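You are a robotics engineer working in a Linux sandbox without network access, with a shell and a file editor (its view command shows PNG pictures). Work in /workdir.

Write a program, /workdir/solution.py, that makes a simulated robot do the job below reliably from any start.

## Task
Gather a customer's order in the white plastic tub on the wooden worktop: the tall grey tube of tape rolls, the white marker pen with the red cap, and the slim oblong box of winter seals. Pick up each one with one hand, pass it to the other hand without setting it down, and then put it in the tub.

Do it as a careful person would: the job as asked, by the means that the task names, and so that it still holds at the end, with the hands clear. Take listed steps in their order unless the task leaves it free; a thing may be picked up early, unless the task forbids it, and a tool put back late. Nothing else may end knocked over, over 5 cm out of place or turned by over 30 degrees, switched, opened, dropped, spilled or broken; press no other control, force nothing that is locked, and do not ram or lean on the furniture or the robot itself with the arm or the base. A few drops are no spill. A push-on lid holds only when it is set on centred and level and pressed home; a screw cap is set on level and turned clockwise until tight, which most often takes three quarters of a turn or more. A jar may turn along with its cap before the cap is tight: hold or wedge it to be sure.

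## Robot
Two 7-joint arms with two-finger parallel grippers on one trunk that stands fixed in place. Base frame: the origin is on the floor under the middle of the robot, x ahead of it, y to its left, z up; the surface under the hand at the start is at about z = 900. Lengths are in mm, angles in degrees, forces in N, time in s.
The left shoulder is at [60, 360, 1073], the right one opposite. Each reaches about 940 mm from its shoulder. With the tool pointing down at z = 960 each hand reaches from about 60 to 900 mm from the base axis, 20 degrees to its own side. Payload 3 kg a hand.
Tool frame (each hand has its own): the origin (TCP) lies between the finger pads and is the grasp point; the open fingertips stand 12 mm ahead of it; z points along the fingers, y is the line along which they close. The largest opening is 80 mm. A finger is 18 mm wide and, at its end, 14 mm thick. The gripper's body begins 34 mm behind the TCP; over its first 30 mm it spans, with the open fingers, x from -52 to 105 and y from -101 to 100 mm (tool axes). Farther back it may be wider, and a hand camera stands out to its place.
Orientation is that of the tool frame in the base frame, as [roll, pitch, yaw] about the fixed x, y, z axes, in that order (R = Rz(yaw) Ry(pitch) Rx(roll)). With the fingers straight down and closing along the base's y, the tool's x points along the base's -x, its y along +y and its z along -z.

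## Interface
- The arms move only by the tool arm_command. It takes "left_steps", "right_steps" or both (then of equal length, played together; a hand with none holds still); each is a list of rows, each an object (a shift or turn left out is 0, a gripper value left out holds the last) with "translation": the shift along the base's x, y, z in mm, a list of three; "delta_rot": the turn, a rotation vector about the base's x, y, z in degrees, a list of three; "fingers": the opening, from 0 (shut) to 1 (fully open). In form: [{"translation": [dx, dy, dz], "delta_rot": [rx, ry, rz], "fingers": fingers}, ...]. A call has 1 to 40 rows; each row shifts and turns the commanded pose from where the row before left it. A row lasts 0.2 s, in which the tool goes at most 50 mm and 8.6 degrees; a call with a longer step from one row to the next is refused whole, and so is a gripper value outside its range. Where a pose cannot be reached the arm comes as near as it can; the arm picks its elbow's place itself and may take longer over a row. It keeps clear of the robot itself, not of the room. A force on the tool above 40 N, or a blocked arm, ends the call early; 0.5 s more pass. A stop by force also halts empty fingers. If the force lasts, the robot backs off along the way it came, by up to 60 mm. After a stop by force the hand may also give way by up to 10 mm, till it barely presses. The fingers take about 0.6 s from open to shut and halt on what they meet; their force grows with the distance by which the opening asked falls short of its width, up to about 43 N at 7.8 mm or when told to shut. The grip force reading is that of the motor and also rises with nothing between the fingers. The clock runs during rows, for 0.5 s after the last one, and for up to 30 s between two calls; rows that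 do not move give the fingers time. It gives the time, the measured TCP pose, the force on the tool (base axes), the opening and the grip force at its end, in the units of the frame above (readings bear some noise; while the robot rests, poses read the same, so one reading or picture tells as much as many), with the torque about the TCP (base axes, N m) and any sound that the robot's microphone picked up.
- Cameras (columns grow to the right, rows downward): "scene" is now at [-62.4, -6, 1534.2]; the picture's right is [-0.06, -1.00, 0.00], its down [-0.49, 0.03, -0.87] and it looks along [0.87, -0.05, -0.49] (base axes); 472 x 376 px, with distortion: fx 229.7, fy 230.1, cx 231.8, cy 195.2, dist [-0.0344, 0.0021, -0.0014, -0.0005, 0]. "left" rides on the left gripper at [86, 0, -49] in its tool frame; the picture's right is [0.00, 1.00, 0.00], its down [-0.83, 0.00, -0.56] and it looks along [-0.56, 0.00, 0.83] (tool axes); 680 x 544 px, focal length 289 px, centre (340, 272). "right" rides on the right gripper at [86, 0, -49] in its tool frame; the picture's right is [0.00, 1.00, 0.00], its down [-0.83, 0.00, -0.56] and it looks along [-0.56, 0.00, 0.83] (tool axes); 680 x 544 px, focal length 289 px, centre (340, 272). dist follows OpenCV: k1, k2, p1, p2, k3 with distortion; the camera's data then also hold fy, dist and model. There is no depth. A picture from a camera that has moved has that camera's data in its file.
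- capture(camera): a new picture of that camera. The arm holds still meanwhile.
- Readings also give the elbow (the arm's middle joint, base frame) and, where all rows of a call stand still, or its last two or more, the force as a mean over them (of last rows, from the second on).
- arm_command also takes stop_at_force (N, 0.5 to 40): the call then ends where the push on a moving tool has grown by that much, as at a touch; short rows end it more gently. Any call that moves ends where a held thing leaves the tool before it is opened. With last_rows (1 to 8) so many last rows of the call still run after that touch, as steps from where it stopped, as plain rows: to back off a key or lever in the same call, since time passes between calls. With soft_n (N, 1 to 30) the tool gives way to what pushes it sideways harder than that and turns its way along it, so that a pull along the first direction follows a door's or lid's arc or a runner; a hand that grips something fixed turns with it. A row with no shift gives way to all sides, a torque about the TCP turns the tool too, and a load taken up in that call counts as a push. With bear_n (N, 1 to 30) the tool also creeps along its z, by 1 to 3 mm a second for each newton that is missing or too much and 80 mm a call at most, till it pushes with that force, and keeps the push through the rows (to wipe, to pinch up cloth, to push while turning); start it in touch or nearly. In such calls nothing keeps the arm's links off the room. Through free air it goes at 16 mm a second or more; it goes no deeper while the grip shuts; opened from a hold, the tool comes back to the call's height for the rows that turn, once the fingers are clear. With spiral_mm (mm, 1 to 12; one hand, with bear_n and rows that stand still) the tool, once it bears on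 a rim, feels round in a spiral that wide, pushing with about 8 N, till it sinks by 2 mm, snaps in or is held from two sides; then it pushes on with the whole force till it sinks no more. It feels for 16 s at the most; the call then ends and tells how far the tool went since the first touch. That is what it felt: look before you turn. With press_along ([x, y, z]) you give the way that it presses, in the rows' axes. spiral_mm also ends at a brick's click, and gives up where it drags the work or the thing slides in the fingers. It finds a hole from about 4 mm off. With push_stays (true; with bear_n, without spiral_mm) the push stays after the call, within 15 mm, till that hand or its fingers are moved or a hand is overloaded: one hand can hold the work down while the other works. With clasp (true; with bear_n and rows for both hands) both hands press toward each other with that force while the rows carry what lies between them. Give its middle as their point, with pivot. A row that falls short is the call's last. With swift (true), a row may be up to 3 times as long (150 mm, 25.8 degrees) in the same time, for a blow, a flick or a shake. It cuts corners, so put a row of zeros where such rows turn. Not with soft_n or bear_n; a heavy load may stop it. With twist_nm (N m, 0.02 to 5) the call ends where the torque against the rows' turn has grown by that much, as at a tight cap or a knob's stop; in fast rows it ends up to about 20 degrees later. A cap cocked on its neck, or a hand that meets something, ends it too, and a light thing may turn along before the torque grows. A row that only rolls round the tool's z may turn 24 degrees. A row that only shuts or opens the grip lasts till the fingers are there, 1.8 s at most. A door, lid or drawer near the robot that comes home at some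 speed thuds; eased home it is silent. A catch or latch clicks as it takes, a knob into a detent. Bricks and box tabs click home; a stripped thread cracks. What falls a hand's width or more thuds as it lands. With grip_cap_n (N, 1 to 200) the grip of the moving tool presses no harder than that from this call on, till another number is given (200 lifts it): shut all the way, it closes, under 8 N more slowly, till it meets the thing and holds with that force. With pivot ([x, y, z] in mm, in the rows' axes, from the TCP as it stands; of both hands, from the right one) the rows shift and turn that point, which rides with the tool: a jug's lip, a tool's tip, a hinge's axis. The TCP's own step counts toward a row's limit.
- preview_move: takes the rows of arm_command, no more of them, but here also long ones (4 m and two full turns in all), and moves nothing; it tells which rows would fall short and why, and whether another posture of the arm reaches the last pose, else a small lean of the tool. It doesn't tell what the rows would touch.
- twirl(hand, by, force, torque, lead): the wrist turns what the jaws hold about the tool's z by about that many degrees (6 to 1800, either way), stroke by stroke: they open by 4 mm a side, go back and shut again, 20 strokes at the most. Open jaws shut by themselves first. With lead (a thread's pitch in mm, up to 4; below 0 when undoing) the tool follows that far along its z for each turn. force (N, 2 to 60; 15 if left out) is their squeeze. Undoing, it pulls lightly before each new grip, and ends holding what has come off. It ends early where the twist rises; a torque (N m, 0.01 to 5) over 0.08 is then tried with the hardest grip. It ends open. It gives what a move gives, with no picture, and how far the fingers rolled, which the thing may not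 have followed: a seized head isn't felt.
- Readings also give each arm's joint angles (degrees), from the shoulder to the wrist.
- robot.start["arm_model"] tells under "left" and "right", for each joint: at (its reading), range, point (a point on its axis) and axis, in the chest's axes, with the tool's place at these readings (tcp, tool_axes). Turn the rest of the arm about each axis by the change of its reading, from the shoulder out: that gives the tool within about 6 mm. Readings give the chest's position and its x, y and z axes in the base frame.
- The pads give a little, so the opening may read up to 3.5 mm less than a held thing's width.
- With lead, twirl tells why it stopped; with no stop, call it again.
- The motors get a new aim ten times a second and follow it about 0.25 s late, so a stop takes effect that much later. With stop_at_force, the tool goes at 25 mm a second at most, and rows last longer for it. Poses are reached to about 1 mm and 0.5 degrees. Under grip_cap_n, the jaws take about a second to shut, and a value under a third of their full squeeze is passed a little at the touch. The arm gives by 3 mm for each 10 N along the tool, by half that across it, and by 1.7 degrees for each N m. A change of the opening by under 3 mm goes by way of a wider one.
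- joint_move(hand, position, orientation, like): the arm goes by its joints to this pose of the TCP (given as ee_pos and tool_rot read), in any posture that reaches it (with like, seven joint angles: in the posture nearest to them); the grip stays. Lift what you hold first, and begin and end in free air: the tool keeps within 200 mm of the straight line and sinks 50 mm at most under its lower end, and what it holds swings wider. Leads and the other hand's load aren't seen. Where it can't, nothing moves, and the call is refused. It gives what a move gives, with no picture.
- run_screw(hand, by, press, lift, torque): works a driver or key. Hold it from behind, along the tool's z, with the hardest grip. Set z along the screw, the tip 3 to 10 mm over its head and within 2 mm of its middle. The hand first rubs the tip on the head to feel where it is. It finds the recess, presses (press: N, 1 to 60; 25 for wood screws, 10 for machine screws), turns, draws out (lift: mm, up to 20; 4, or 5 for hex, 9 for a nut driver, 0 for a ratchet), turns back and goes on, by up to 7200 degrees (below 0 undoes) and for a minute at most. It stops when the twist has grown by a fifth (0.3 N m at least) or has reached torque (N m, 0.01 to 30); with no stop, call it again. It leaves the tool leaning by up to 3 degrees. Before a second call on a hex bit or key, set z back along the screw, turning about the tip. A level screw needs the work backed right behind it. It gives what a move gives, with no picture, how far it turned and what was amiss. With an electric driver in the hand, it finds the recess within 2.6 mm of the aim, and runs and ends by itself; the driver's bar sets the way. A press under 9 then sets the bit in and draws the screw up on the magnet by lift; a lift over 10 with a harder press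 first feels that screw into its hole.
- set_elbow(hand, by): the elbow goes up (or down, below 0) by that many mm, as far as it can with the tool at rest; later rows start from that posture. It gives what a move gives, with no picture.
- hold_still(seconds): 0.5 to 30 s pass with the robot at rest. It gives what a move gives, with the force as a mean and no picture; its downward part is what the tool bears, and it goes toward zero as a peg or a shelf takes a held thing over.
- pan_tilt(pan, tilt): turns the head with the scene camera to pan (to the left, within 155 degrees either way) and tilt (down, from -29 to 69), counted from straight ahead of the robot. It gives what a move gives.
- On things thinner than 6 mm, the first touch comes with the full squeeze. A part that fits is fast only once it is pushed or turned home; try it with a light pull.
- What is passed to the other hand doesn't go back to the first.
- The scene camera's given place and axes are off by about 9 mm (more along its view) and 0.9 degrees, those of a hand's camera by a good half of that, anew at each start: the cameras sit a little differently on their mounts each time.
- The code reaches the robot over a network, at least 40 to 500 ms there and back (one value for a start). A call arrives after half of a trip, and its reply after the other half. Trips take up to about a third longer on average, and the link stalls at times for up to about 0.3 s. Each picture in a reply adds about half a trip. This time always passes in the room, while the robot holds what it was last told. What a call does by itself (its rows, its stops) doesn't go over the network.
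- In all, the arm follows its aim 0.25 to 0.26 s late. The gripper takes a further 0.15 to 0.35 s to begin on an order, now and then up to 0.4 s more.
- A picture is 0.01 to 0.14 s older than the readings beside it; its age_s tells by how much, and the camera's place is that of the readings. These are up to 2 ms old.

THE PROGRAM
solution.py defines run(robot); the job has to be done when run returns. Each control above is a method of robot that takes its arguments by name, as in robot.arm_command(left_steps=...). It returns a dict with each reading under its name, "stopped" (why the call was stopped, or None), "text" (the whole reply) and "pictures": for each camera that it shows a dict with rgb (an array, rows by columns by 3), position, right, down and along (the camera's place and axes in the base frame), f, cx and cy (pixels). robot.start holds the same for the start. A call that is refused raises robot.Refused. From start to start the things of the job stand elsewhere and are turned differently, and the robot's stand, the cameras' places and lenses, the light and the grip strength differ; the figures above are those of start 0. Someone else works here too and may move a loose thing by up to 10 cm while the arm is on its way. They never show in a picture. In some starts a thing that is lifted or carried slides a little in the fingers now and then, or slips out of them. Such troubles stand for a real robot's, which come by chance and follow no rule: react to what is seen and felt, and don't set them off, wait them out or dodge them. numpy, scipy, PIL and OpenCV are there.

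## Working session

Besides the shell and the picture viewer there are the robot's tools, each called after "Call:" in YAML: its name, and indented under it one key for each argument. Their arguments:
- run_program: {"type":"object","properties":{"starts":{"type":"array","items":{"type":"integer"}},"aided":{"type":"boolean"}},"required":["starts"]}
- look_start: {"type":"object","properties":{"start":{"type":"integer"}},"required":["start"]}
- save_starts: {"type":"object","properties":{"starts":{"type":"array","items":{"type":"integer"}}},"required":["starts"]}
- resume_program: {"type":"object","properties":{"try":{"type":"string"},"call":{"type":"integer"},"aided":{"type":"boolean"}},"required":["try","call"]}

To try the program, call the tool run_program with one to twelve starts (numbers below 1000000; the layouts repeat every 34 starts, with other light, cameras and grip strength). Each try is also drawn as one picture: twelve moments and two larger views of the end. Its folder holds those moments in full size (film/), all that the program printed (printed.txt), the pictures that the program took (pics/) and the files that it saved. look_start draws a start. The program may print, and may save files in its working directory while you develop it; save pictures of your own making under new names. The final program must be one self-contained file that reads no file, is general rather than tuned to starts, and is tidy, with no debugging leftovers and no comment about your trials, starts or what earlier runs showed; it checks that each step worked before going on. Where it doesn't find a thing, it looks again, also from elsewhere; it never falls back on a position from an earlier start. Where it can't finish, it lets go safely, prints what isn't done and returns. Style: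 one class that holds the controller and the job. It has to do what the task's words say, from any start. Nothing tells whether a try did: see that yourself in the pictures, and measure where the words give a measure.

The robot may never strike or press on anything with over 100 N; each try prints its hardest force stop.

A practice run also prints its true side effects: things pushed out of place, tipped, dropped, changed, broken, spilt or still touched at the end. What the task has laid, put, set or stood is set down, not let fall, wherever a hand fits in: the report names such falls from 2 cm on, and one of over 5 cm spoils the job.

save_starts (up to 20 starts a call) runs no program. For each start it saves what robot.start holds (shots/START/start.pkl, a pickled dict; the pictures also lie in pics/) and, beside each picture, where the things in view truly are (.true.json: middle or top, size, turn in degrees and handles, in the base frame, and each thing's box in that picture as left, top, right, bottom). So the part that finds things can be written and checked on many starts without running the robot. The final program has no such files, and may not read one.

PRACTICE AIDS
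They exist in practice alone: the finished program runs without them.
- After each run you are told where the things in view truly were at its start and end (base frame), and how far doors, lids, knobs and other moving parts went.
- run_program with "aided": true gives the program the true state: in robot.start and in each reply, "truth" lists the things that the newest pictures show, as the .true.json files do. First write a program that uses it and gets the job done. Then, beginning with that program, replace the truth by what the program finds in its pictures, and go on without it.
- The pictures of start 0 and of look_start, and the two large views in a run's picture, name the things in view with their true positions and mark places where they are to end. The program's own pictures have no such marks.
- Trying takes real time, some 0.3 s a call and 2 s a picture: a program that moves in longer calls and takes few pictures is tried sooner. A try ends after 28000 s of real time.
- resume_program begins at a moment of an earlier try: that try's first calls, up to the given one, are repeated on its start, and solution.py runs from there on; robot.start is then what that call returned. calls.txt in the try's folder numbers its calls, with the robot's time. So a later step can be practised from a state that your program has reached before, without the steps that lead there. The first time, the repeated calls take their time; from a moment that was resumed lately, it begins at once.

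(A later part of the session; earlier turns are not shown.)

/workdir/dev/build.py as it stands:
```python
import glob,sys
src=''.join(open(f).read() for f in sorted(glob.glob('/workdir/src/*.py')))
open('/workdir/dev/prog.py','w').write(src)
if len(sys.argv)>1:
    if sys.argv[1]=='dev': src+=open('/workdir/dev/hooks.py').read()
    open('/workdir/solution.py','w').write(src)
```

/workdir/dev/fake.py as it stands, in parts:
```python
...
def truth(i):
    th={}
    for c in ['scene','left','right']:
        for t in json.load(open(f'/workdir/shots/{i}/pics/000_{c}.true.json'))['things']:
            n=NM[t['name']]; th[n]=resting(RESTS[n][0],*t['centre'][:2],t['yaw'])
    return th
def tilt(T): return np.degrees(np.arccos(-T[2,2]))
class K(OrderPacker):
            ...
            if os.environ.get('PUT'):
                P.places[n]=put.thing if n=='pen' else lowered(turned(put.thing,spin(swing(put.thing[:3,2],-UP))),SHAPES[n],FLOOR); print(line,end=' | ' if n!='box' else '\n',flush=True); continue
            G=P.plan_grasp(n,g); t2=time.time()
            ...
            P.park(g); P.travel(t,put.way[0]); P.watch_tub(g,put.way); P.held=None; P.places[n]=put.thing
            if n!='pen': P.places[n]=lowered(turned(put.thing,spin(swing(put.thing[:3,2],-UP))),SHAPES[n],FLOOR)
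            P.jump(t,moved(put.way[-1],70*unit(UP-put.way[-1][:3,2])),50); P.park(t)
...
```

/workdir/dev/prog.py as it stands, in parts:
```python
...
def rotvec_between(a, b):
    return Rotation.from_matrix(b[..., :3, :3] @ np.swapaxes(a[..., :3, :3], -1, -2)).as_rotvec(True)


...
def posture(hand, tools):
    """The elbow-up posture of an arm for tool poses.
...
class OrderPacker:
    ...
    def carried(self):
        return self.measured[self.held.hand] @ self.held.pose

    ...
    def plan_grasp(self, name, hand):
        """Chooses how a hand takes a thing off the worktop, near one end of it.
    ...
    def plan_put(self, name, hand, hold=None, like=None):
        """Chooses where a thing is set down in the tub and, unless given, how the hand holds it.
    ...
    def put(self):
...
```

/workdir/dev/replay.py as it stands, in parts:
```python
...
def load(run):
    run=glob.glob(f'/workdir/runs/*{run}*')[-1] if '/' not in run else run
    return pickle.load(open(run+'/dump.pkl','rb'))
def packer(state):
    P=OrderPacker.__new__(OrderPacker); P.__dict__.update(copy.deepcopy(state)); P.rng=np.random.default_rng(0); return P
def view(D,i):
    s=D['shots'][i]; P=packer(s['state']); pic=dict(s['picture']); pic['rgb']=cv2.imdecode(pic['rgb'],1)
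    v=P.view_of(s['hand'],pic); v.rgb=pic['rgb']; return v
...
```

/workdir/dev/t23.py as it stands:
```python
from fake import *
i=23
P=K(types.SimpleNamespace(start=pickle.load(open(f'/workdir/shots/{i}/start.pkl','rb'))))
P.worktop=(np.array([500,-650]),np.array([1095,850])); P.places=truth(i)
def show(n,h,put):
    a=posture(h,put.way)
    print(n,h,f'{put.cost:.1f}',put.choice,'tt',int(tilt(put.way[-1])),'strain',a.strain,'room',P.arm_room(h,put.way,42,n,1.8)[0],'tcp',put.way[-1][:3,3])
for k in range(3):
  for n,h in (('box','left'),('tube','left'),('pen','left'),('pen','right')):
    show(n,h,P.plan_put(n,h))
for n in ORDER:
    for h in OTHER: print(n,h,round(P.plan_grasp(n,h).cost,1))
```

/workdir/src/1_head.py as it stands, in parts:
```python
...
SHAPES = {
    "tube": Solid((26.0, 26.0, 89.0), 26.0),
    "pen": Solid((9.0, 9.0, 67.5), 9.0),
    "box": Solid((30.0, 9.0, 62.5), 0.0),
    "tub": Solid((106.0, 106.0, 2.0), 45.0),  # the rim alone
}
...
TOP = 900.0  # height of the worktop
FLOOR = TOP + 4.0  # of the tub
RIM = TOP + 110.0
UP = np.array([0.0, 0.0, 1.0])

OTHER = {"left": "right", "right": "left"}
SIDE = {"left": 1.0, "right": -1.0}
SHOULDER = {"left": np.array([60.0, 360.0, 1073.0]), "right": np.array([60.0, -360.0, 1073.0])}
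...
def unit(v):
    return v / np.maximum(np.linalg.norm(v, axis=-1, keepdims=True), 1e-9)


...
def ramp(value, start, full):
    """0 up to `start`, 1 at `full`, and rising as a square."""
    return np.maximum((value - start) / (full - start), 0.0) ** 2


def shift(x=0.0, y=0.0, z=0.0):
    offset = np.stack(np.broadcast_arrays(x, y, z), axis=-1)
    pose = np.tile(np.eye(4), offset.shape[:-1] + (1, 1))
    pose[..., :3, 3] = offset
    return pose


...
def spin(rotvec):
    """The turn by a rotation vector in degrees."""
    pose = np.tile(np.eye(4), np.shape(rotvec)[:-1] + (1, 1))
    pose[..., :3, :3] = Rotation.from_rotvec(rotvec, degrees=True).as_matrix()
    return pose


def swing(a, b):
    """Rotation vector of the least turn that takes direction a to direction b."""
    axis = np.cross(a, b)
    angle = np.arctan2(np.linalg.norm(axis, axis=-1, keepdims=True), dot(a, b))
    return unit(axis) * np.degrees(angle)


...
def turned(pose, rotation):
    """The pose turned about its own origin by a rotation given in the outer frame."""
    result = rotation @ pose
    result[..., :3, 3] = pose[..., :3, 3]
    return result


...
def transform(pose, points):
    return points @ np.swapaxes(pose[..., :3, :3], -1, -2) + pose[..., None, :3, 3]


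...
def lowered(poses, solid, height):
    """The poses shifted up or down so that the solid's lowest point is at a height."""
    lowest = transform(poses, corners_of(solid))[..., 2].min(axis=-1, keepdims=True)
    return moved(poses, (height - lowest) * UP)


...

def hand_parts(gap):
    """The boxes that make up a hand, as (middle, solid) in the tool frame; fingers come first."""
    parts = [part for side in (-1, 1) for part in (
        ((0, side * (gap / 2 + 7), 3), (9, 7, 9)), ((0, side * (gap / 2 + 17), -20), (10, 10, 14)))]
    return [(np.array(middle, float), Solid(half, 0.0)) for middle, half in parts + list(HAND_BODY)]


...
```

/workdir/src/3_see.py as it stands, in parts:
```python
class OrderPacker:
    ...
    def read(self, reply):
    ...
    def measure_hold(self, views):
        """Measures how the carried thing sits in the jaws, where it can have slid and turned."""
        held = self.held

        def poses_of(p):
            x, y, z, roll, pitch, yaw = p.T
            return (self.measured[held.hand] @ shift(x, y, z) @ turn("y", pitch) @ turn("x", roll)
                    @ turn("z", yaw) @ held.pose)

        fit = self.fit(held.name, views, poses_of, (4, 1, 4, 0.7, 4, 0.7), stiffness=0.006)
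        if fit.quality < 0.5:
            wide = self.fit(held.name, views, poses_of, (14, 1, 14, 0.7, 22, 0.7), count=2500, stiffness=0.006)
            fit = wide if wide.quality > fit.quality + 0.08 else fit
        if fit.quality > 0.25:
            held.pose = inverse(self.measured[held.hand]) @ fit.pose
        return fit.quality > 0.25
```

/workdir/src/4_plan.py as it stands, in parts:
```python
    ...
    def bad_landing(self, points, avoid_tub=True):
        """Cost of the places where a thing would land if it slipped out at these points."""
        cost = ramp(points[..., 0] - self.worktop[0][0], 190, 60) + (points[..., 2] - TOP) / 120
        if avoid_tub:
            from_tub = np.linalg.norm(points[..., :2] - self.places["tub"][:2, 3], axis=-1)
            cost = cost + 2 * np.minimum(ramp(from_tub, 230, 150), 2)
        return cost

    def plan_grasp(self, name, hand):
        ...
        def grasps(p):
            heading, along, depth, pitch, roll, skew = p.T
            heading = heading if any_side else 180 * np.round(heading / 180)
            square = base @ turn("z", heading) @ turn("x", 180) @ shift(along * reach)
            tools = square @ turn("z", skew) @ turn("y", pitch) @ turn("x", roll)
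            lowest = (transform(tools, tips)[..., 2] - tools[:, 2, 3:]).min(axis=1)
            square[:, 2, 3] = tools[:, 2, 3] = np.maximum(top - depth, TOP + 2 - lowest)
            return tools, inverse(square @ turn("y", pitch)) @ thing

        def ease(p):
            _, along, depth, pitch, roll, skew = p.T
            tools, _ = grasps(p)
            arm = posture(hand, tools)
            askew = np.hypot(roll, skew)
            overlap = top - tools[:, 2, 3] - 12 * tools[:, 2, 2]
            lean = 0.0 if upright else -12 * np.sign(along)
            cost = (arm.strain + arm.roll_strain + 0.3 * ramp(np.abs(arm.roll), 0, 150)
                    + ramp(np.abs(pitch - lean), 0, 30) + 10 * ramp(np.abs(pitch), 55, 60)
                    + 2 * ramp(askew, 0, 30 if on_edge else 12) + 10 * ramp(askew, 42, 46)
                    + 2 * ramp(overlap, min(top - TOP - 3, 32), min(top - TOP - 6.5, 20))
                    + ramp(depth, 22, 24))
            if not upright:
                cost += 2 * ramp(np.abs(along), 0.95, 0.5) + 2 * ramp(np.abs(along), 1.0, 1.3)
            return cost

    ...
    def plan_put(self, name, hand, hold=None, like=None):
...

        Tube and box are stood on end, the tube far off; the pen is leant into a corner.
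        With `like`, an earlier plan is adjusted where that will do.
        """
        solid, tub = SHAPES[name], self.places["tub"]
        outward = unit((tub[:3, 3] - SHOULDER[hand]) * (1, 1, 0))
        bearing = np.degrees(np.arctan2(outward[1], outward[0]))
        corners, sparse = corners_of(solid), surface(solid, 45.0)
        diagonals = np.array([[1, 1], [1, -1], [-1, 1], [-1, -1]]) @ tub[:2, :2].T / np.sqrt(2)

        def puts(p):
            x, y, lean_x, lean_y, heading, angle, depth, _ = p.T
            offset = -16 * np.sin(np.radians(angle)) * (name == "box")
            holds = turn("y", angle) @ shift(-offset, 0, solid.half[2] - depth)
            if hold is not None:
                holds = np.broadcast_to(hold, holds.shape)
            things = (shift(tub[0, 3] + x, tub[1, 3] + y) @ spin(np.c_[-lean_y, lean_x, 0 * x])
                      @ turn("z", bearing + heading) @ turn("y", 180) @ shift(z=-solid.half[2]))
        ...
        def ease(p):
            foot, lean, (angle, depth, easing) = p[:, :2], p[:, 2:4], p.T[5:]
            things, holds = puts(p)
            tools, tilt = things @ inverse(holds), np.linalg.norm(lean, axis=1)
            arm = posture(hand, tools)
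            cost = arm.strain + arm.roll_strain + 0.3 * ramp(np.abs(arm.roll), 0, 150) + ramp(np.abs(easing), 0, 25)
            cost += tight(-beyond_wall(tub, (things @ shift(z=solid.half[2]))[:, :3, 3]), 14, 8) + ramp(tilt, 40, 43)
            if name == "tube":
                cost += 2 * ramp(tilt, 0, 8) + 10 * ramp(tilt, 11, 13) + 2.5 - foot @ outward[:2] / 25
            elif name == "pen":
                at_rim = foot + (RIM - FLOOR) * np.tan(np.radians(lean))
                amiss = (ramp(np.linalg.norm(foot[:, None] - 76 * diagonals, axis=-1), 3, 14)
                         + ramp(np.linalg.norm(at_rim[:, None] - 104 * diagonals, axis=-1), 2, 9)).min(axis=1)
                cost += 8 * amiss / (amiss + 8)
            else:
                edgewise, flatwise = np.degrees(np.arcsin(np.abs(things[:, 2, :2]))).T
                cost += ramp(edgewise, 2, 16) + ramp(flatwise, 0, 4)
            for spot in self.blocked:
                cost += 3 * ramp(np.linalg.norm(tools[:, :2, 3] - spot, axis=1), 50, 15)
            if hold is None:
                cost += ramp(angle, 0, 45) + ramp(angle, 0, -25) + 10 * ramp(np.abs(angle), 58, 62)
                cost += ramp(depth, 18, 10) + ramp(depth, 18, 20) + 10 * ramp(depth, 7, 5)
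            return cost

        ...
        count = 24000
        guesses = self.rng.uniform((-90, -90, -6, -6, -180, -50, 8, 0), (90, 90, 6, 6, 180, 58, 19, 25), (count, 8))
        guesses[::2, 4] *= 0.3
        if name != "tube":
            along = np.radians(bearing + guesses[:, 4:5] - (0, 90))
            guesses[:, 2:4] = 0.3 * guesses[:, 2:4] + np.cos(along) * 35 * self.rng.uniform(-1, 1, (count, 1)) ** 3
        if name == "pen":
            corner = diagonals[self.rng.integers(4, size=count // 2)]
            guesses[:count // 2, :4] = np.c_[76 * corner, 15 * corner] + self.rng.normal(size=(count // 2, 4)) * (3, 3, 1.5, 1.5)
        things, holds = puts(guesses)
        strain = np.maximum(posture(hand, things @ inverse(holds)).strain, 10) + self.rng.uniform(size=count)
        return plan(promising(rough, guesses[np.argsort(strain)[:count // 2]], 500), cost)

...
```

View /workdir/pics/replay.png

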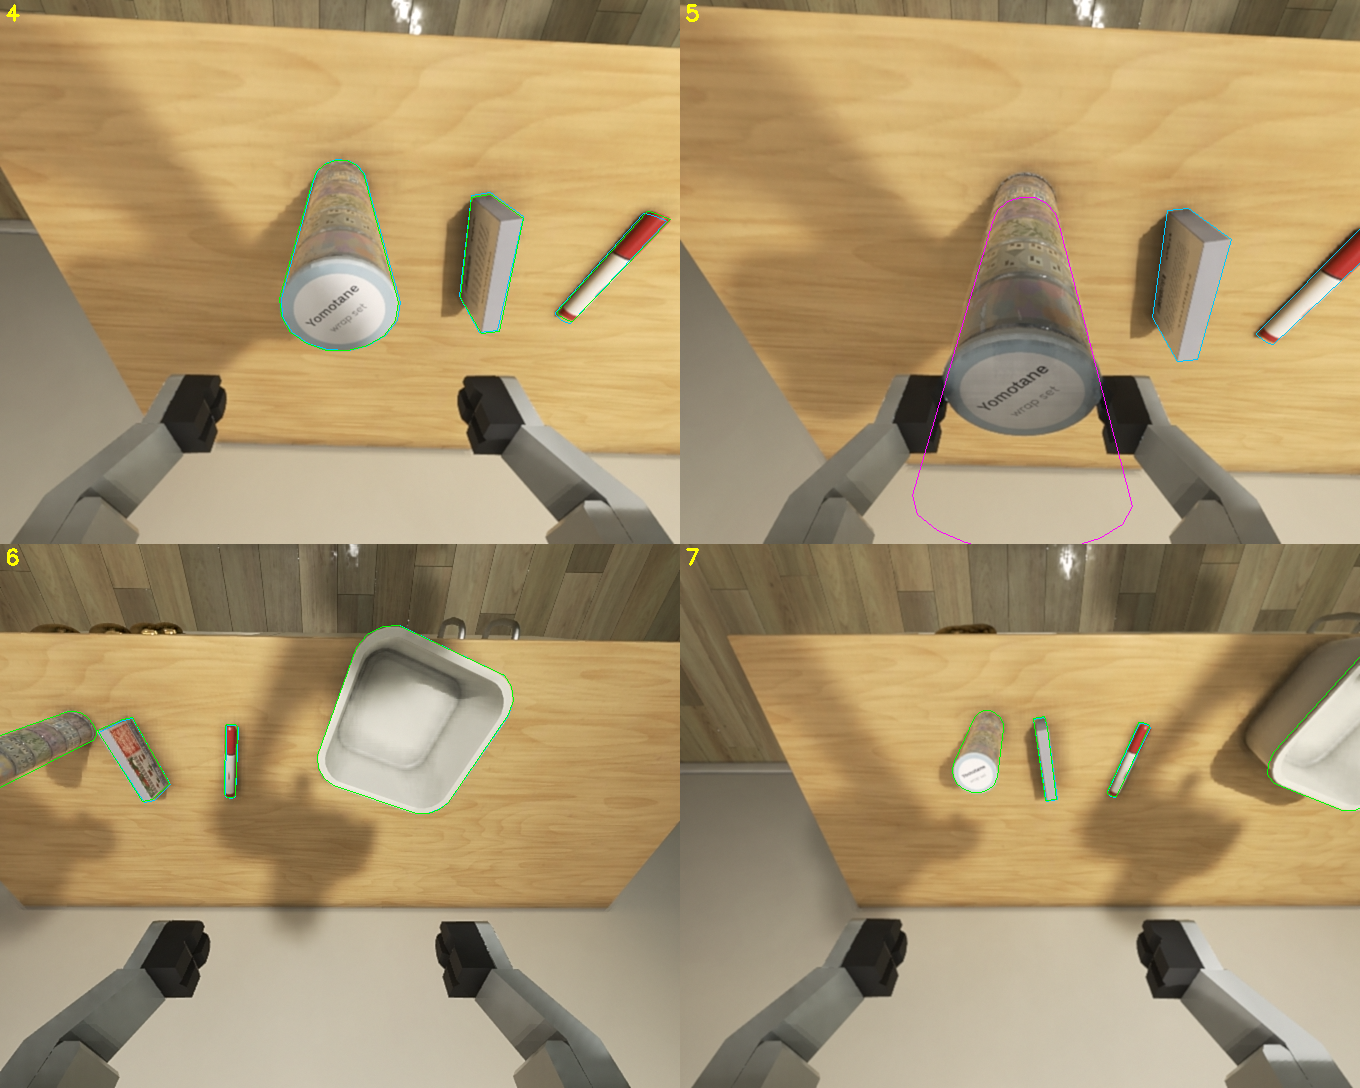

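```bash
cd /workdir && cat > dev/t_hold.py <<'E'
"""re-run measure_hold on all recorded events, against the truth"""
from replay import *
import time
for run in sorted(sum((glob.glob(f'/workdir/runs/{p}*') for p in sys.argv[1:]),[])):
    D=load(run); out=[]
    for e in D['events']:
        if e['kind']!='hold': continue
        P=packer(e['state']); vs=[view(D,i) for i in e['views']]; n=P.held.name
        fits=[]; f0=P.fit
        def fit(*a,**k):
            f=f0(*a,**k); fits.append(f); return f
        P.fit=fit
        t0=time.time(); ok=P.measure_hold(vs); t=e['truth'].get(n)
        if not t: continue
        err=lambda p: np.linalg.norm(p[:3,3]-t['centre'])
        E=err(P.carried())
        out.append(E)
        if E>6 or not ok or len(fits)>1 and fits[1].merit>fits[0].merit+0.015: print(run[-12:],e['views'],n,ok,f'E{E:.0f} old{err(e["pose"]):.0f}',[f'q{f.quality:.2f} m{f.merit:.2f} s{f.seen:.2f} e{err(f.pose):.0f}' for f in fits],f'{time.time()-t0:.1f}s')
    print(run,len(out),'mean',np.mean(out).round(1),flush=True)
E
python3 - <<'E'
s=open('/workdir/src/3_see.py').read()
old=s[s.index("        fit = self.fit(held.name, views, poses_of, (4, 1, 4, 0.7, 4, 0.7)"):s.index("        if fit.quality > 0.25:\n            held.pose")]
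new='''        fit = self.fit(held.name, views, poses_of, (4, 1, 4, 0.7, 4, 0.7), stiffness=0.006)
        slid = self.fit(held.name, views, poses_of, (18, 1, 18, 0.7, 20, 0.7), count=3000, stiffness=0.006)
        if slid.merit > fit.merit + 0.04:
            fit = slid
'''
s=s.replace(old,new)
open('/workdir/src/3_see.py','w').write(s)
E
python3 dev/build.py; cd dev; (python3 t_hold.py 007 > /tmp/a.txt &  python3 t_hold.py 008 > /tmp/b.txt; wait); cat /tmp/a.txt /tmp/b.txt
```

```text
/007_start16 [20] pen True E14 old22 ['q0.58 m0.42 s0.45 e21', 'q0.76 m0.57 s0.59 e14'] 0.6s
/007_start16 [25, 26] pen True E7 old7 ['q0.65 m0.53 s0.65 e7', 'q0.65 m0.53 s0.65 e7'] 0.9s
/007_start16 [38] box True E3 old13 ['q0.57 m0.52 s0.78 e13', 'q0.82 m0.74 s0.82 e3'] 0.3s
/007_start16 [39, 40] box True E1 old10 ['q0.72 m0.68 s0.87 e9', 'q0.90 m0.85 s0.88 e1'] 0.6s
/007_start16 [41, 42] box True E1 old1 ['q0.85 m0.81 s0.89 e1', 'q0.89 m0.85 s0.89 e1'] 0.6s
/workdir/runs/007_start16 16 mean 3.2
/007_start17 [9, 10] tube True E7 old4 ['q0.63 m0.56 s0.77 e7', 'q0.60 m0.54 s0.77 e4'] 1.4s
/007_start17 [21, 22] pen True E2 old3 ['q0.70 m0.58 s0.68 e2', 'q0.72 m0.60 s0.70 e3'] 1.2s
/007_start17 [23, 24] pen True E4 old5 ['q0.39 m0.33 s0.51 e4', 'q0.43 m0.35 s0.51 e5'] 1.2s
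/007_start17 [28] box True E7 old2 ['q0.92 m0.73 s0.68 e2', 'q0.95 m0.78 s0.72 e7'] 0.4s
/workdir/runs/007_start17 13 mean 3.3
/workdir/runs/007_start19 12 mean 2.1
/007_start22 [17] pen True E8 old6 ['q0.92 m0.76 s0.73 e8', 'q0.88 m0.76 s0.76 e9'] 0.5s
/workdir/runs/007_start22 9 mean 3.3
s/007_start5 [5] tube True E2 old3 ['q0.48 m0.43 s0.73 e2', 'q0.46 m0.45 s0.91 e21'] 0.7s
s/007_start5 [15] pen True E20 old5 ['q0.64 m0.54 s0.68 e6', 'q0.64 m0.60 s0.86 e20'] 0.6s
s/007_start5 [26, 27] box True E5 old5 ['q0.74 m0.67 s0.82 e6', 'q0.82 m0.74 s0.81 e5'] 0.9s
s/007_start5 [28, 29] box True E6 old6 ['q0.83 m0.63 s0.61 e6', 'q0.88 m0.65 s0.60 e2'] 0.9s
s/007_start5 [32, 33] box True E4 old9 ['q0.74 m0.55 s0.57 e8', 'q0.89 m0.60 s0.51 e4'] 0.9s
s/007_start5 [34, 35] box True E2 old2 ['q0.39 m0.36 s0.75 e2', 'q0.43 m0.39 s0.72 e1'] 1.0s
/workdir/runs/007_start5 14 mean 4.6
/007_start50 [27] box True E12 old3 ['q0.82 m0.66 s0.68 e3', 'q0.88 m0.73 s0.72 e12'] 0.4s
/workdir/runs/007_start50 13 mean 3.1
/008_start16 [5] tube True E4 old31 ['q0.56 m0.51 s0.77 e27', 'q0.66 m0.66 s0.94 e4'] 0.7s
/008_start16 [12, 13] tube True E4 old3 ['q0.68 m0.62 s0.81 e4', 'q0.70 m0.64 s0.81 e3'] 1.6s
/008_start16 [22, 23] pen True E6 old3 ['q0.61 m0.53 s0.73 e3', 'q0.69 m0.59 s0.73 e6'] 0.9s
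/008_start16 [31] box True E15 old3 ['q0.88 m0.69 s0.66 e3', 'q0.93 m0.73 s0.67 e15'] 0.3s
/workdir/runs/008_start16 14 mean 3.3
/008_start17 [28] box True E5 old8 ['q0.94 m0.75 s0.69 e8', 'q0.95 m0.80 s0.75 e5'] 0.4s
/008_start17 [29, 30] box True E6 old5 ['q0.85 m0.80 s0.87 e6', 'q0.87 m0.80 s0.86 e4'] 0.9s
/008_start17 [31, 32] box True E3 old5 ['q0.83 m0.73 s0.79 e7', 'q0.89 m0.77 s0.77 e3'] 0.9s
/workdir/runs/008_start17 13 mean 3.3
/008_start22 [12, 13] tube True E1 old2 ['q0.28 m0.28 s0.83 e1', 'q0.30 m0.30 s0.78 e4'] 1.2s
/008_start22 [23, 24] pen True E4 old2 ['q0.73 m0.65 s0.79 e4', 'q0.75 m0.68 s0.81 e2'] 1.1s
/008_start22 [33, 34] box True E6 old5 ['q0.64 m0.51 s0.63 e6', 'q0.70 m0.54 s0.59 e2'] 0.7s
/workdir/runs/008_start22 13 mean 3.5
/008_start50 [10, 11] tube True E3 old6 ['q0.68 m0.61 s0.79 e3', 'q0.69 m0.62 s0.80 e6'] 1.3s
/workdir/runs/008_start50 13 mean 2.3
```

```bash
cd /workdir && python3 - <<'E'
import re
def sub(path, old, new, count=1):
    s=open(path).read(); assert s.count(old)>=1, (path, old); open(path,'w').write(s.replace(old,new,count))
sub('src/3_see.py','''        if slid.merit > fit.merit + 0.04:
''','''        if slid.merit > fit.merit + (0.025 if len(views) > 1 else 0.1):
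''')
# pen: foot well inside, tipping into the corner
sub('src/4_plan.py','''                at_rim = foot + (RIM - FLOOR) * np.tan(np.radians(lean))
                amiss = (ramp(np.linalg.norm(foot[:, None] - 76 * diagonals, axis=-1), 3, 14)
                         + ramp(np.linalg.norm(at_rim[:, None] - 104 * diagonals, axis=-1), 2, 9)).min(axis=1)
                cost += 8 * amiss / (amiss + 8)
''','''                amiss = (ramp(np.linalg.norm(foot[:, None] - PEN_FOOT * diagonals, axis=-1), 2, 10)
                         + ramp(np.linalg.norm(lean[:, None] - PEN_LEAN * diagonals, axis=-1), 1, 4)).min(axis=1)
                cost += 10 * amiss / (amiss + 10)
''')
sub('src/4_plan.py','''np.c_[76 * corner, 15 * corner]''','''np.c_[PEN_FOOT * corner, PEN_LEAN * corner]''')
sub('src/4_plan.py','''TOP + 2 - lowest''','''TOP + 2.7 - lowest''')
sub('src/4_plan.py','''min(top - TOP - 3, 32), min(top - TOP - 6.5, 20)''','''min(top - TOP - 3.7, 32), min(top - TOP - 7.2, 20)''')
sub('src/4_plan.py','''        if avoid_tub:
''','''        if avoid_tub and "tub" in self.places:
''')
sub('src/4_plan.py','''        diagonals = np.array([[1, 1], [1, -1], [-1, 1], [-1, -1]]) @ tub[:2, :2].T / np.sqrt(2)
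''','''        diagonals = DIAGONALS[:, :2] @ tub[:2, :2].T
''')
sub('src/1_head.py','''UP = np.array([0.0, 0.0, 1.0])
''','''UP = np.array([0.0, 0.0, 1.0])
DIAGONALS = np.array([[1, 1, 0], [1, -1, 0], [-1, 1, 0], [-1, -1, 0]]) / np.sqrt(2)  # of the tub
PEN_FOOT, PEN_LEAN = 43.0, 20.0  # how far towards a corner the pen is set down, and how it leans
''')
sub('src/1_head.py','''def hand_parts(gap):''','''def settled(name, pose, tub):
    """Where a thing ends that is let go in the tub: the pen in a corner, the others upright."""
    solid, axis = SHAPES[name], -UP
    foot = pose @ shift(z=solid.half[2])
    if name == "pen":
        corners = transform(tub, 111 * DIAGONALS)
        axis = unit(foot[:3, 3] - corners[np.argmin(corners @ pose[:3, 2])])
    return lowered(turned(foot, spin(swing(pose[:3, 2], axis))) @ shift(z=-solid.half[2]), solid, FLOOR)


def hand_parts(gap):''')
s=open('dev/fake.py').read()
s=s.replace("P.places[n]=put.thing if n=='pen' else lowered(turned(put.thing,spin(swing(put.thing[:3,2],-UP))),SHAPES[n],FLOOR);","P.places[n]=settled(n,put.thing,P.places['tub']);")
s=s.replace("if n!='pen': P.places[n]=lowered(turned(put.thing,spin(swing(put.thing[:3,2],-UP))),SHAPES[n],FLOOR)","P.places[n]=settled(n,put.thing,P.places['tub'])")
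open('dev/fake.py','w').write(s)
E
python3 dev/build.py; cd dev; (PUT=1 python3 fake.py $(seq 0 16) > /tmp/a.txt &  PUT=1 python3 fake.py $(seq 17 33) > /tmp/b.txt; wait); cat /tmp/a.txt /tmp/b.txt; python3 t23.py | tail -10
```

```text
0 tube put  0.2 b -0 tt  1 th  1 e  3 r 64 d 17 | 0 pen  put  0.1 b -7 tt 13 th 19 e  1 r 42 d 16 | 0 box  put  0.1 b  2 tt  4 th  2 e  6 r 38 d 17
1 tube put  1.1 b 25 tt 26 th  1 e  7 r 47 d 16 | 1 pen  put  0.1 b -3 tt 16 th 19 e  4 r 40 d 18 | 1 box  put  0.0 b  5 tt  8 th  3 e  3 r 51 d 18
2 tube put  0.7 b 15 tt 16 th  1 e  8 r 65 d 18 | 2 pen  put  0.1 b  3 tt 22 th 19 e  2 r 42 d 18 | 2 box  put  0.1 b  1 tt  4 th  3 e  6 r 49 d 18
3 tube put  0.2 b 18 tt 19 th  1 e  6 r 64 d 17 | 3 pen  put  0.1 b -4 tt 15 th 19 e  3 r 41 d 17 | 3 box  put  0.0 b  1 tt  3 th  2 e  4 r 39 d 17
4 tube put  0.8 b 19 tt 20 th  1 e  7 r 55 d 16 | 4 pen  put  0.0 b -0 tt 19 th 20 e -0 r 40 d 18 | 4 box  put  0.0 b  2 tt  4 th  1 e  0 r 40 d 17
5 tube put  0.3 b 17 tt 17 th  1 e  7 r 61 d 17 | 5 pen  put  0.1 b -4 tt 15 th 19 e  4 r 41 d 18 | 5 box  put  0.0 b  1 tt  4 th  3 e  0 r 41 d 18
6 tube put  3.2 b 31 tt 33 th  3 e  9 r 28 d 14 | 6 pen  put  0.0 b  2 tt 21 th 19 e  1 r 43 d 18 | 6 box  put  0.4 b 15 tt 22 th  7 e  7 r 55 d 17
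7 tube put  0.6 b  8 tt  9 th  1 e  4 r 62 d 18 | 7 pen  put  0.1 b -2 tt 17 th 20 e -2 r 40 d 16 | 7 box  put  0.0 b  0 tt  0 th  1 e  1 r 37 d 18
8 tube put  3.6 b 27 tt 31 th  3 e 11 r 27 d 15 | 8 pen  put  0.1 b  3 tt 22 th 19 e  5 r 41 d 17 | 8 box  put  0.6 b 15 tt 22 th  6 e 11 r 46 d 16
9 tube put  1.6 b 26 tt 28 th  2 e  9 r 47 d 16 | 9 pen  put  0.3 b 12 tt 31 th 19 e  3 r 41 d 16 | 9 box  put  0.1 b  8 tt 11 th  3 e  4 r 46 d 18
10 tube put  0.2 b 12 tt 13 th  1 e  4 r 64 d 18 | 10 pen  put  0.2 b -7 tt 12 th 20 e -2 r 40 d 17 | 10 box  put  0.0 b -0 tt  1 th  1 e -0 r 40 d 18
11 tube put  0.8 b 28 tt 30 th  2 e  7 r 65 d 15 | 11 pen  put  0.1 b -3 tt 17 th 20 e  4 r 43 d 17 | 11 box  put  0.1 b 11 tt 13 th  1 e  4 r 35 d 18
12 tube put  1.7 b 26 tt 28 th  2 e 10 r 46 d 15 | 12 pen  put  0.0 b  1 tt 20 th 19 e  2 r 43 d 18 | 12 box  put  0.1 b  7 tt 12 th  5 e  6 r 50 d 18
13 tube put  0.1 b -2 tt  3 th  1 e  6 r 65 d 18 | 13 pen  put  0.3 b  3 tt 17 th 20 e 12 r 40 d 17 | 13 box  put  0.0 b -0 tt  2 th  2 e -0 r 41 d 18
14 tube put  0.5 b 18 tt 18 th  1 e  9 r 61 d 17 | 14 pen  put  0.1 b -4 tt 15 th 19 e  3 r 41 d 17 | 14 box  put  0.0 b  6 tt  8 th  2 e  0 r 41 d 17
15 tube put  2.0 b 28 tt 31 th  3 e 11 r 59 d 15 | 15 pen  put  0.0 b -1 tt 18 th 19 e  1 r 42 d 18 | 15 box  put  0.2 b 11 tt 16 th  5 e  6 r 34 d 18
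16 tube put  0.4 b -1 tt  1 th  1 e  3 r 60 d 17 | 16 pen  put  0.2 b -5 tt 14 th 19 e  4 r 40 d 17 | 16 box  put  0.0 b  0 tt  2 th  2 e  2 r 33 d 18
17 tube put  0.1 b  5 tt  5 th  1 e  2 r 62 d 17 | 17 pen  put  0.1 b  4 tt 16 th 19 e  1 r 41 d 18 | 17 box  put  0.0 b -0 tt  2 th  2 e  0 r 40 d 18
18 tube put  0.5 b 17 tt 18 th  1 e 10 r 64 d 17 | 18 pen  put  0.1 b -3 tt 16 th 19 e  0 r 40 d 17 | 18 box  put  0.0 b  2 tt  2 th  0 e  1 r 40 d 18
19 tube put  1.5 b 26 tt 27 th  1 e 10 r 51 d 16 | 19 pen  put  0.1 b -4 tt 16 th 20 e  5 r 41 d 17 | 19 box  put  0.2 b  1 tt  5 th  4 e  8 r 42 d 16
20 tube put  0.1 b  1 tt  1 th  1 e  5 r 65 d 17 | 20 pen  put  0.1 b -0 tt 20 th 19 e  3 r 43 d 18 | 20 box  put  0.0 b  0 tt  1 th  1 e  1 r 39 d 18
21 tube put  0.6 b 23 tt 23 th  0 e  9 r 64 d 16 | 21 pen  put  0.0 b -2 tt 17 th 19 e  2 r 42 d 18 | 21 box  put  0.1 b  6 tt  8 th  2 e  4 r 34 d 18
22 tube put  4.0 b 28 tt 31 th  3 e 10 r  5 d 15 | 22 pen  put  0.1 b  3 tt 23 th 19 e  4 r 42 d 18 | 22 box  put  2.4 b 13 tt 32 th 19 e  1 r 60 d 16
23 tube put  8.8 b 41 tt 44 th  3 e 10 r 60 d 13 | 23 pen  put 12.2 b 38 tt 60 th 22 e 16 r 42 d 12 | 23 box  put 96.6 b-36 tt 60 th 25 e 21 r 53 d  9
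24 tube put  2.7 b 31 tt 33 th  2 e  9 r 40 d 14 | 24 pen  put  0.1 b  2 tt 21 th 19 e  1 r 42 d 16 | 24 box  put  0.4 b 10 tt 17 th  7 e  7 r 59 d 15
25 tube put  0.9 b 17 tt 17 th  0 e  7 r 50 d 16 | 25 pen  put  0.2 b  6 tt 25 th 20 e  5 r 41 d 15 | 25 box  put  0.1 b -1 tt  3 th  3 e  4 r 38 d 16
26 tube put  0.6 b 11 tt 13 th  2 e  3 r 57 d 16 | 26 pen  put  0.1 b -2 tt 16 th 19 e  3 r 42 d 17 | 26 box  put  0.1 b -2 tt  1 th  3 e  4 r 46 d 17
27 tube put  1.5 b 25 tt 27 th  2 e 10 r 50 d 16 | 27 pen  put  0.1 b  3 tt 23 th 20 e  3 r 42 d 16 | 27 box  put  0.1 b  8 tt 12 th  3 e  3 r 56 d 18
28 tube put  2.6 b 27 tt 30 th  3 e 10 r 56 d 15 | 28 pen  put  0.1 b  3 tt 22 th 19 e  5 r 41 d 17 | 28 box  put  0.2 b 15 tt 20 th  6 e  5 r 50 d 17
29 tube put  3.9 b 31 tt 34 th  2 e  9 r 14 d 14 | 29 pen  put  0.2 b  3 tt 22 th 19 e  8 r 42 d 17 | 29 box  put  3.7 b  9 tt 33 th 24 e  4 r 59 d 13
30 tube put  3.3 b 31 tt 33 th  3 e  9 r 24 d 14 | 30 pen  put  0.1 b  1 tt 21 th 20 e  2 r 40 d 17 | 30 box  put  0.7 b 19 tt 25 th  6 e  7 r 64 d 14
31 tube put  0.5 b  8 tt  9 th  2 e  2 r 65 d 17 | 31 pen  put  0.1 b  1 tt 18 th 19 e  8 r 41 d 18 | 31 box  put  0.0 b -0 tt  2 th  2 e  0 r 38 d 18
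32 tube put  4.1 b 29 tt 32 th  3 e 10 r  3 d 15 | 32 pen  put  0.2 b  9 tt 29 th 20 e  6 r 43 d 16 | 32 box  put  1.0 b 20 tt 28 th  8 e  5 r 65 d 12
33 tube put  0.5 b 17 tt 19 th  1 e  9 r 61 d 16 | 33 pen  put  0.1 b -4 tt 15 th 19 e  4 r 41 d 17 | 33 box  put  0.1 b 10 tt  8 th  2 e  1 r 40 d 18
box left 3.6 [-42.9  27.5 -16.3   2.1  20.9  21.1  14.1  11.9] tt 37 strain [0.6 0.5 0.6 1. ] room [99.9 74.4 43.1 15.5] tcp [ 867.5  -26.9 1020.6]
tube left 8.8 [-49.9  28.8  -2.8   2.9  21.3  40.5  11.6   8. ] tt 43 strain [0.6 0.7 0.8 1. ] room [138.5 105.2  67.3  33.3] tcp [ 878.1  -20.7 1071.8]
pen left 1.6 [-40.8  17.1 -19.4   6.9   6.   15.   14.9   6.7] tt 35 strain [0.4 0.4 0.5 0.6] room [111.1  84.2  51.5  15.5] tcp [ 855.4  -26.8 1019.6]
pen right 1.3 [-40.1  15.6 -19.6   6.7 -37.4  20.4  13.9  11.9] tt 41 strain [0.  0.1 0.2 0.4] room [97.5 74.4 45.3 14.8] tcp [ 855.3  -28.6 1020.4]
tube left 7.4
tube right 0.0
pen left 0.1
pen right 0.0
box left 245.9
box right 0.0
```

```bash
cd /workdir/dev && cat > t23.py <<'E'
from fake import *
np.set_printoptions(suppress=True,precision=1,linewidth=200)
i=23
P=K(types.SimpleNamespace(start=pickle.load(open(f'/workdir/shots/{i}/start.pkl','rb'))))
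P.worktop=(np.array([500,-650]),np.array([1095,850])); T=truth(i)
print({n:p[:3,3] for n,p in T.items()}, np.degrees(np.arctan2(T['tub'][1,0],T['tub'][0,0])))
def seq(*steps):
    P.places=dict(T)
    for n,h in steps:
        put=P.plan_put(n,h); P.places[n]=settled(n,put.thing,T['tub'])
        print(n,h,f'{put.cost:.1f}',put.choice[:4],'tt',int(tilt(put.way[-1])),end=' | ')
    print()
for k in range(2):
    seq(('tube','right'),('pen','left'),('box','left'))
    seq(('tube','right'),('pen','right'),('box','left'))
    seq(('tube','right'),('box','left'),('pen','right'))
    seq(('box','left'),('tube','right'),('pen','right'))
    seq(('box','left'),('pen','right'),('tube','left'))
    seq(('pen','right'),('box','left'),('tube','left'))
P.places=dict(T)
g=P.plan_grasp('tube','left'); print(g.cost,g.tool[:3,3],g.tool[:3,2], rotvec_between(g.tool@g.hold,T['tube']), posture('left',g.tool).strain)
E
python3 t23.py
```

```text
{'tube': array([ 588., -392.,  989.]), 'tub': array([ 936.,  -58., 1008.]), 'pen': array([536., 141., 909.]), 'box': array([ 804., -318.,  930.])} 23.0
tube right 6.4 [-36.1 -18.9  -2.1  -3. ] tt 34 | pen left 3.6 [-40.2  21.8 -19.    6.4] tt 33 | box left 9.5 [ -4.9  31.  -20.2  11.2] tt 42 | 
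tube right 6.3 [-29.1 -33.3  -3.4  -0.3] tt 35 | pen right 1.2 [-42.2  15.4 -18.2   5.7] tt 43 | box left 10.5 [ -0.1  18.8 -21.7  14.7] tt 45 | 
tube right 6.2 [-40.4 -10.9  -3.9  -1. ] tt 34 | box left 13.6 [-20.4  29.7 -27.7   7.4] tt 37 | pen right 2.9 [-16.5 -46.2  -8.5 -16.8] tt 51 | 
box left 3.4 [-45.4  24.4 -14.7   4.2] tt 36 | tube right 6.3 [-33.7 -27.2  -2.   -2.1] tt 34 | pen right 9.9 [-14.7 -69.8  -9.6  -9.4] tt 57 | 
box left 4.0 [-42.4   9.6 -17.5  10.9] tt 35 | pen right 2.0 [-19.  -40.7  -8.8 -17.2] tt 44 | tube left 15.4 [-16.8  44.   -5.7   6.6] tt 49 | 
pen right 1.2 [-42.2  16.3 -19.2   5.9] tt 39 | box left 9.7 [ -0.   22.7 -26.   11.1] tt 41 | tube left 12.1 [-41.7 -25.7  -5.9   4.1] tt 53 | 
tube right 6.3 [-32.9 -16.1  -3.4  -1.1] tt 35 | pen left 5.2 [-41.7  22.9 -18.9   6.7] tt 37 | box left 11.9 [ -7.5  38.6 -24.4   5.7] tt 48 | 
tube right 6.3 [-25.8 -43.1  -3.3  -0.9] tt 35 | pen right 1.2 [-42.2  17.1 -19.1   6. ] tt 42 | box left 7.1 [-17.2  33.9 -18.6   6.1] tt 40 | 
tube right 6.2 [-48.7  -1.5  -2.7  -1.1] tt 33 | box left 41.2 [ -9.2  22.1 -21.   22.5] tt 46 | pen right 2.0 [-18.8 -38.4  -9.  -16.9] tt 42 | 
box left 3.5 [-48.6  14.1 -13.2   5.5] tt 36 | tube right 6.3 [-22.2 -45.4  -3.7  -0.5] tt 35 | pen right 9.4 [-64.4 -10.6  -8.8  -3.4] tt 31 | 
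box left 3.3 [-45.5  18.8 -14.5   6.5] tt 35 | pen right 2.0 [-17.9 -40.6  -9.3 -17.3] tt 48 | tube left 13.1 [-6.5 51.3 -5.1  5.7] tt 64 | 
pen right 1.2 [-40.3  15.1 -18.9   6.1] tt 42 | box left 13.9 [-10.9  16.4 -19.1  18.2] tt 41 | tube left 15.0 [-49.1 -23.   -5.2   3.6] tt 47 | 
7.206752055484868 [ 588.  -392.  1064.5] [ 0.4 -0.6 -0.7] [ 0.3 -0.4  2. ] 1.547059296408727
```

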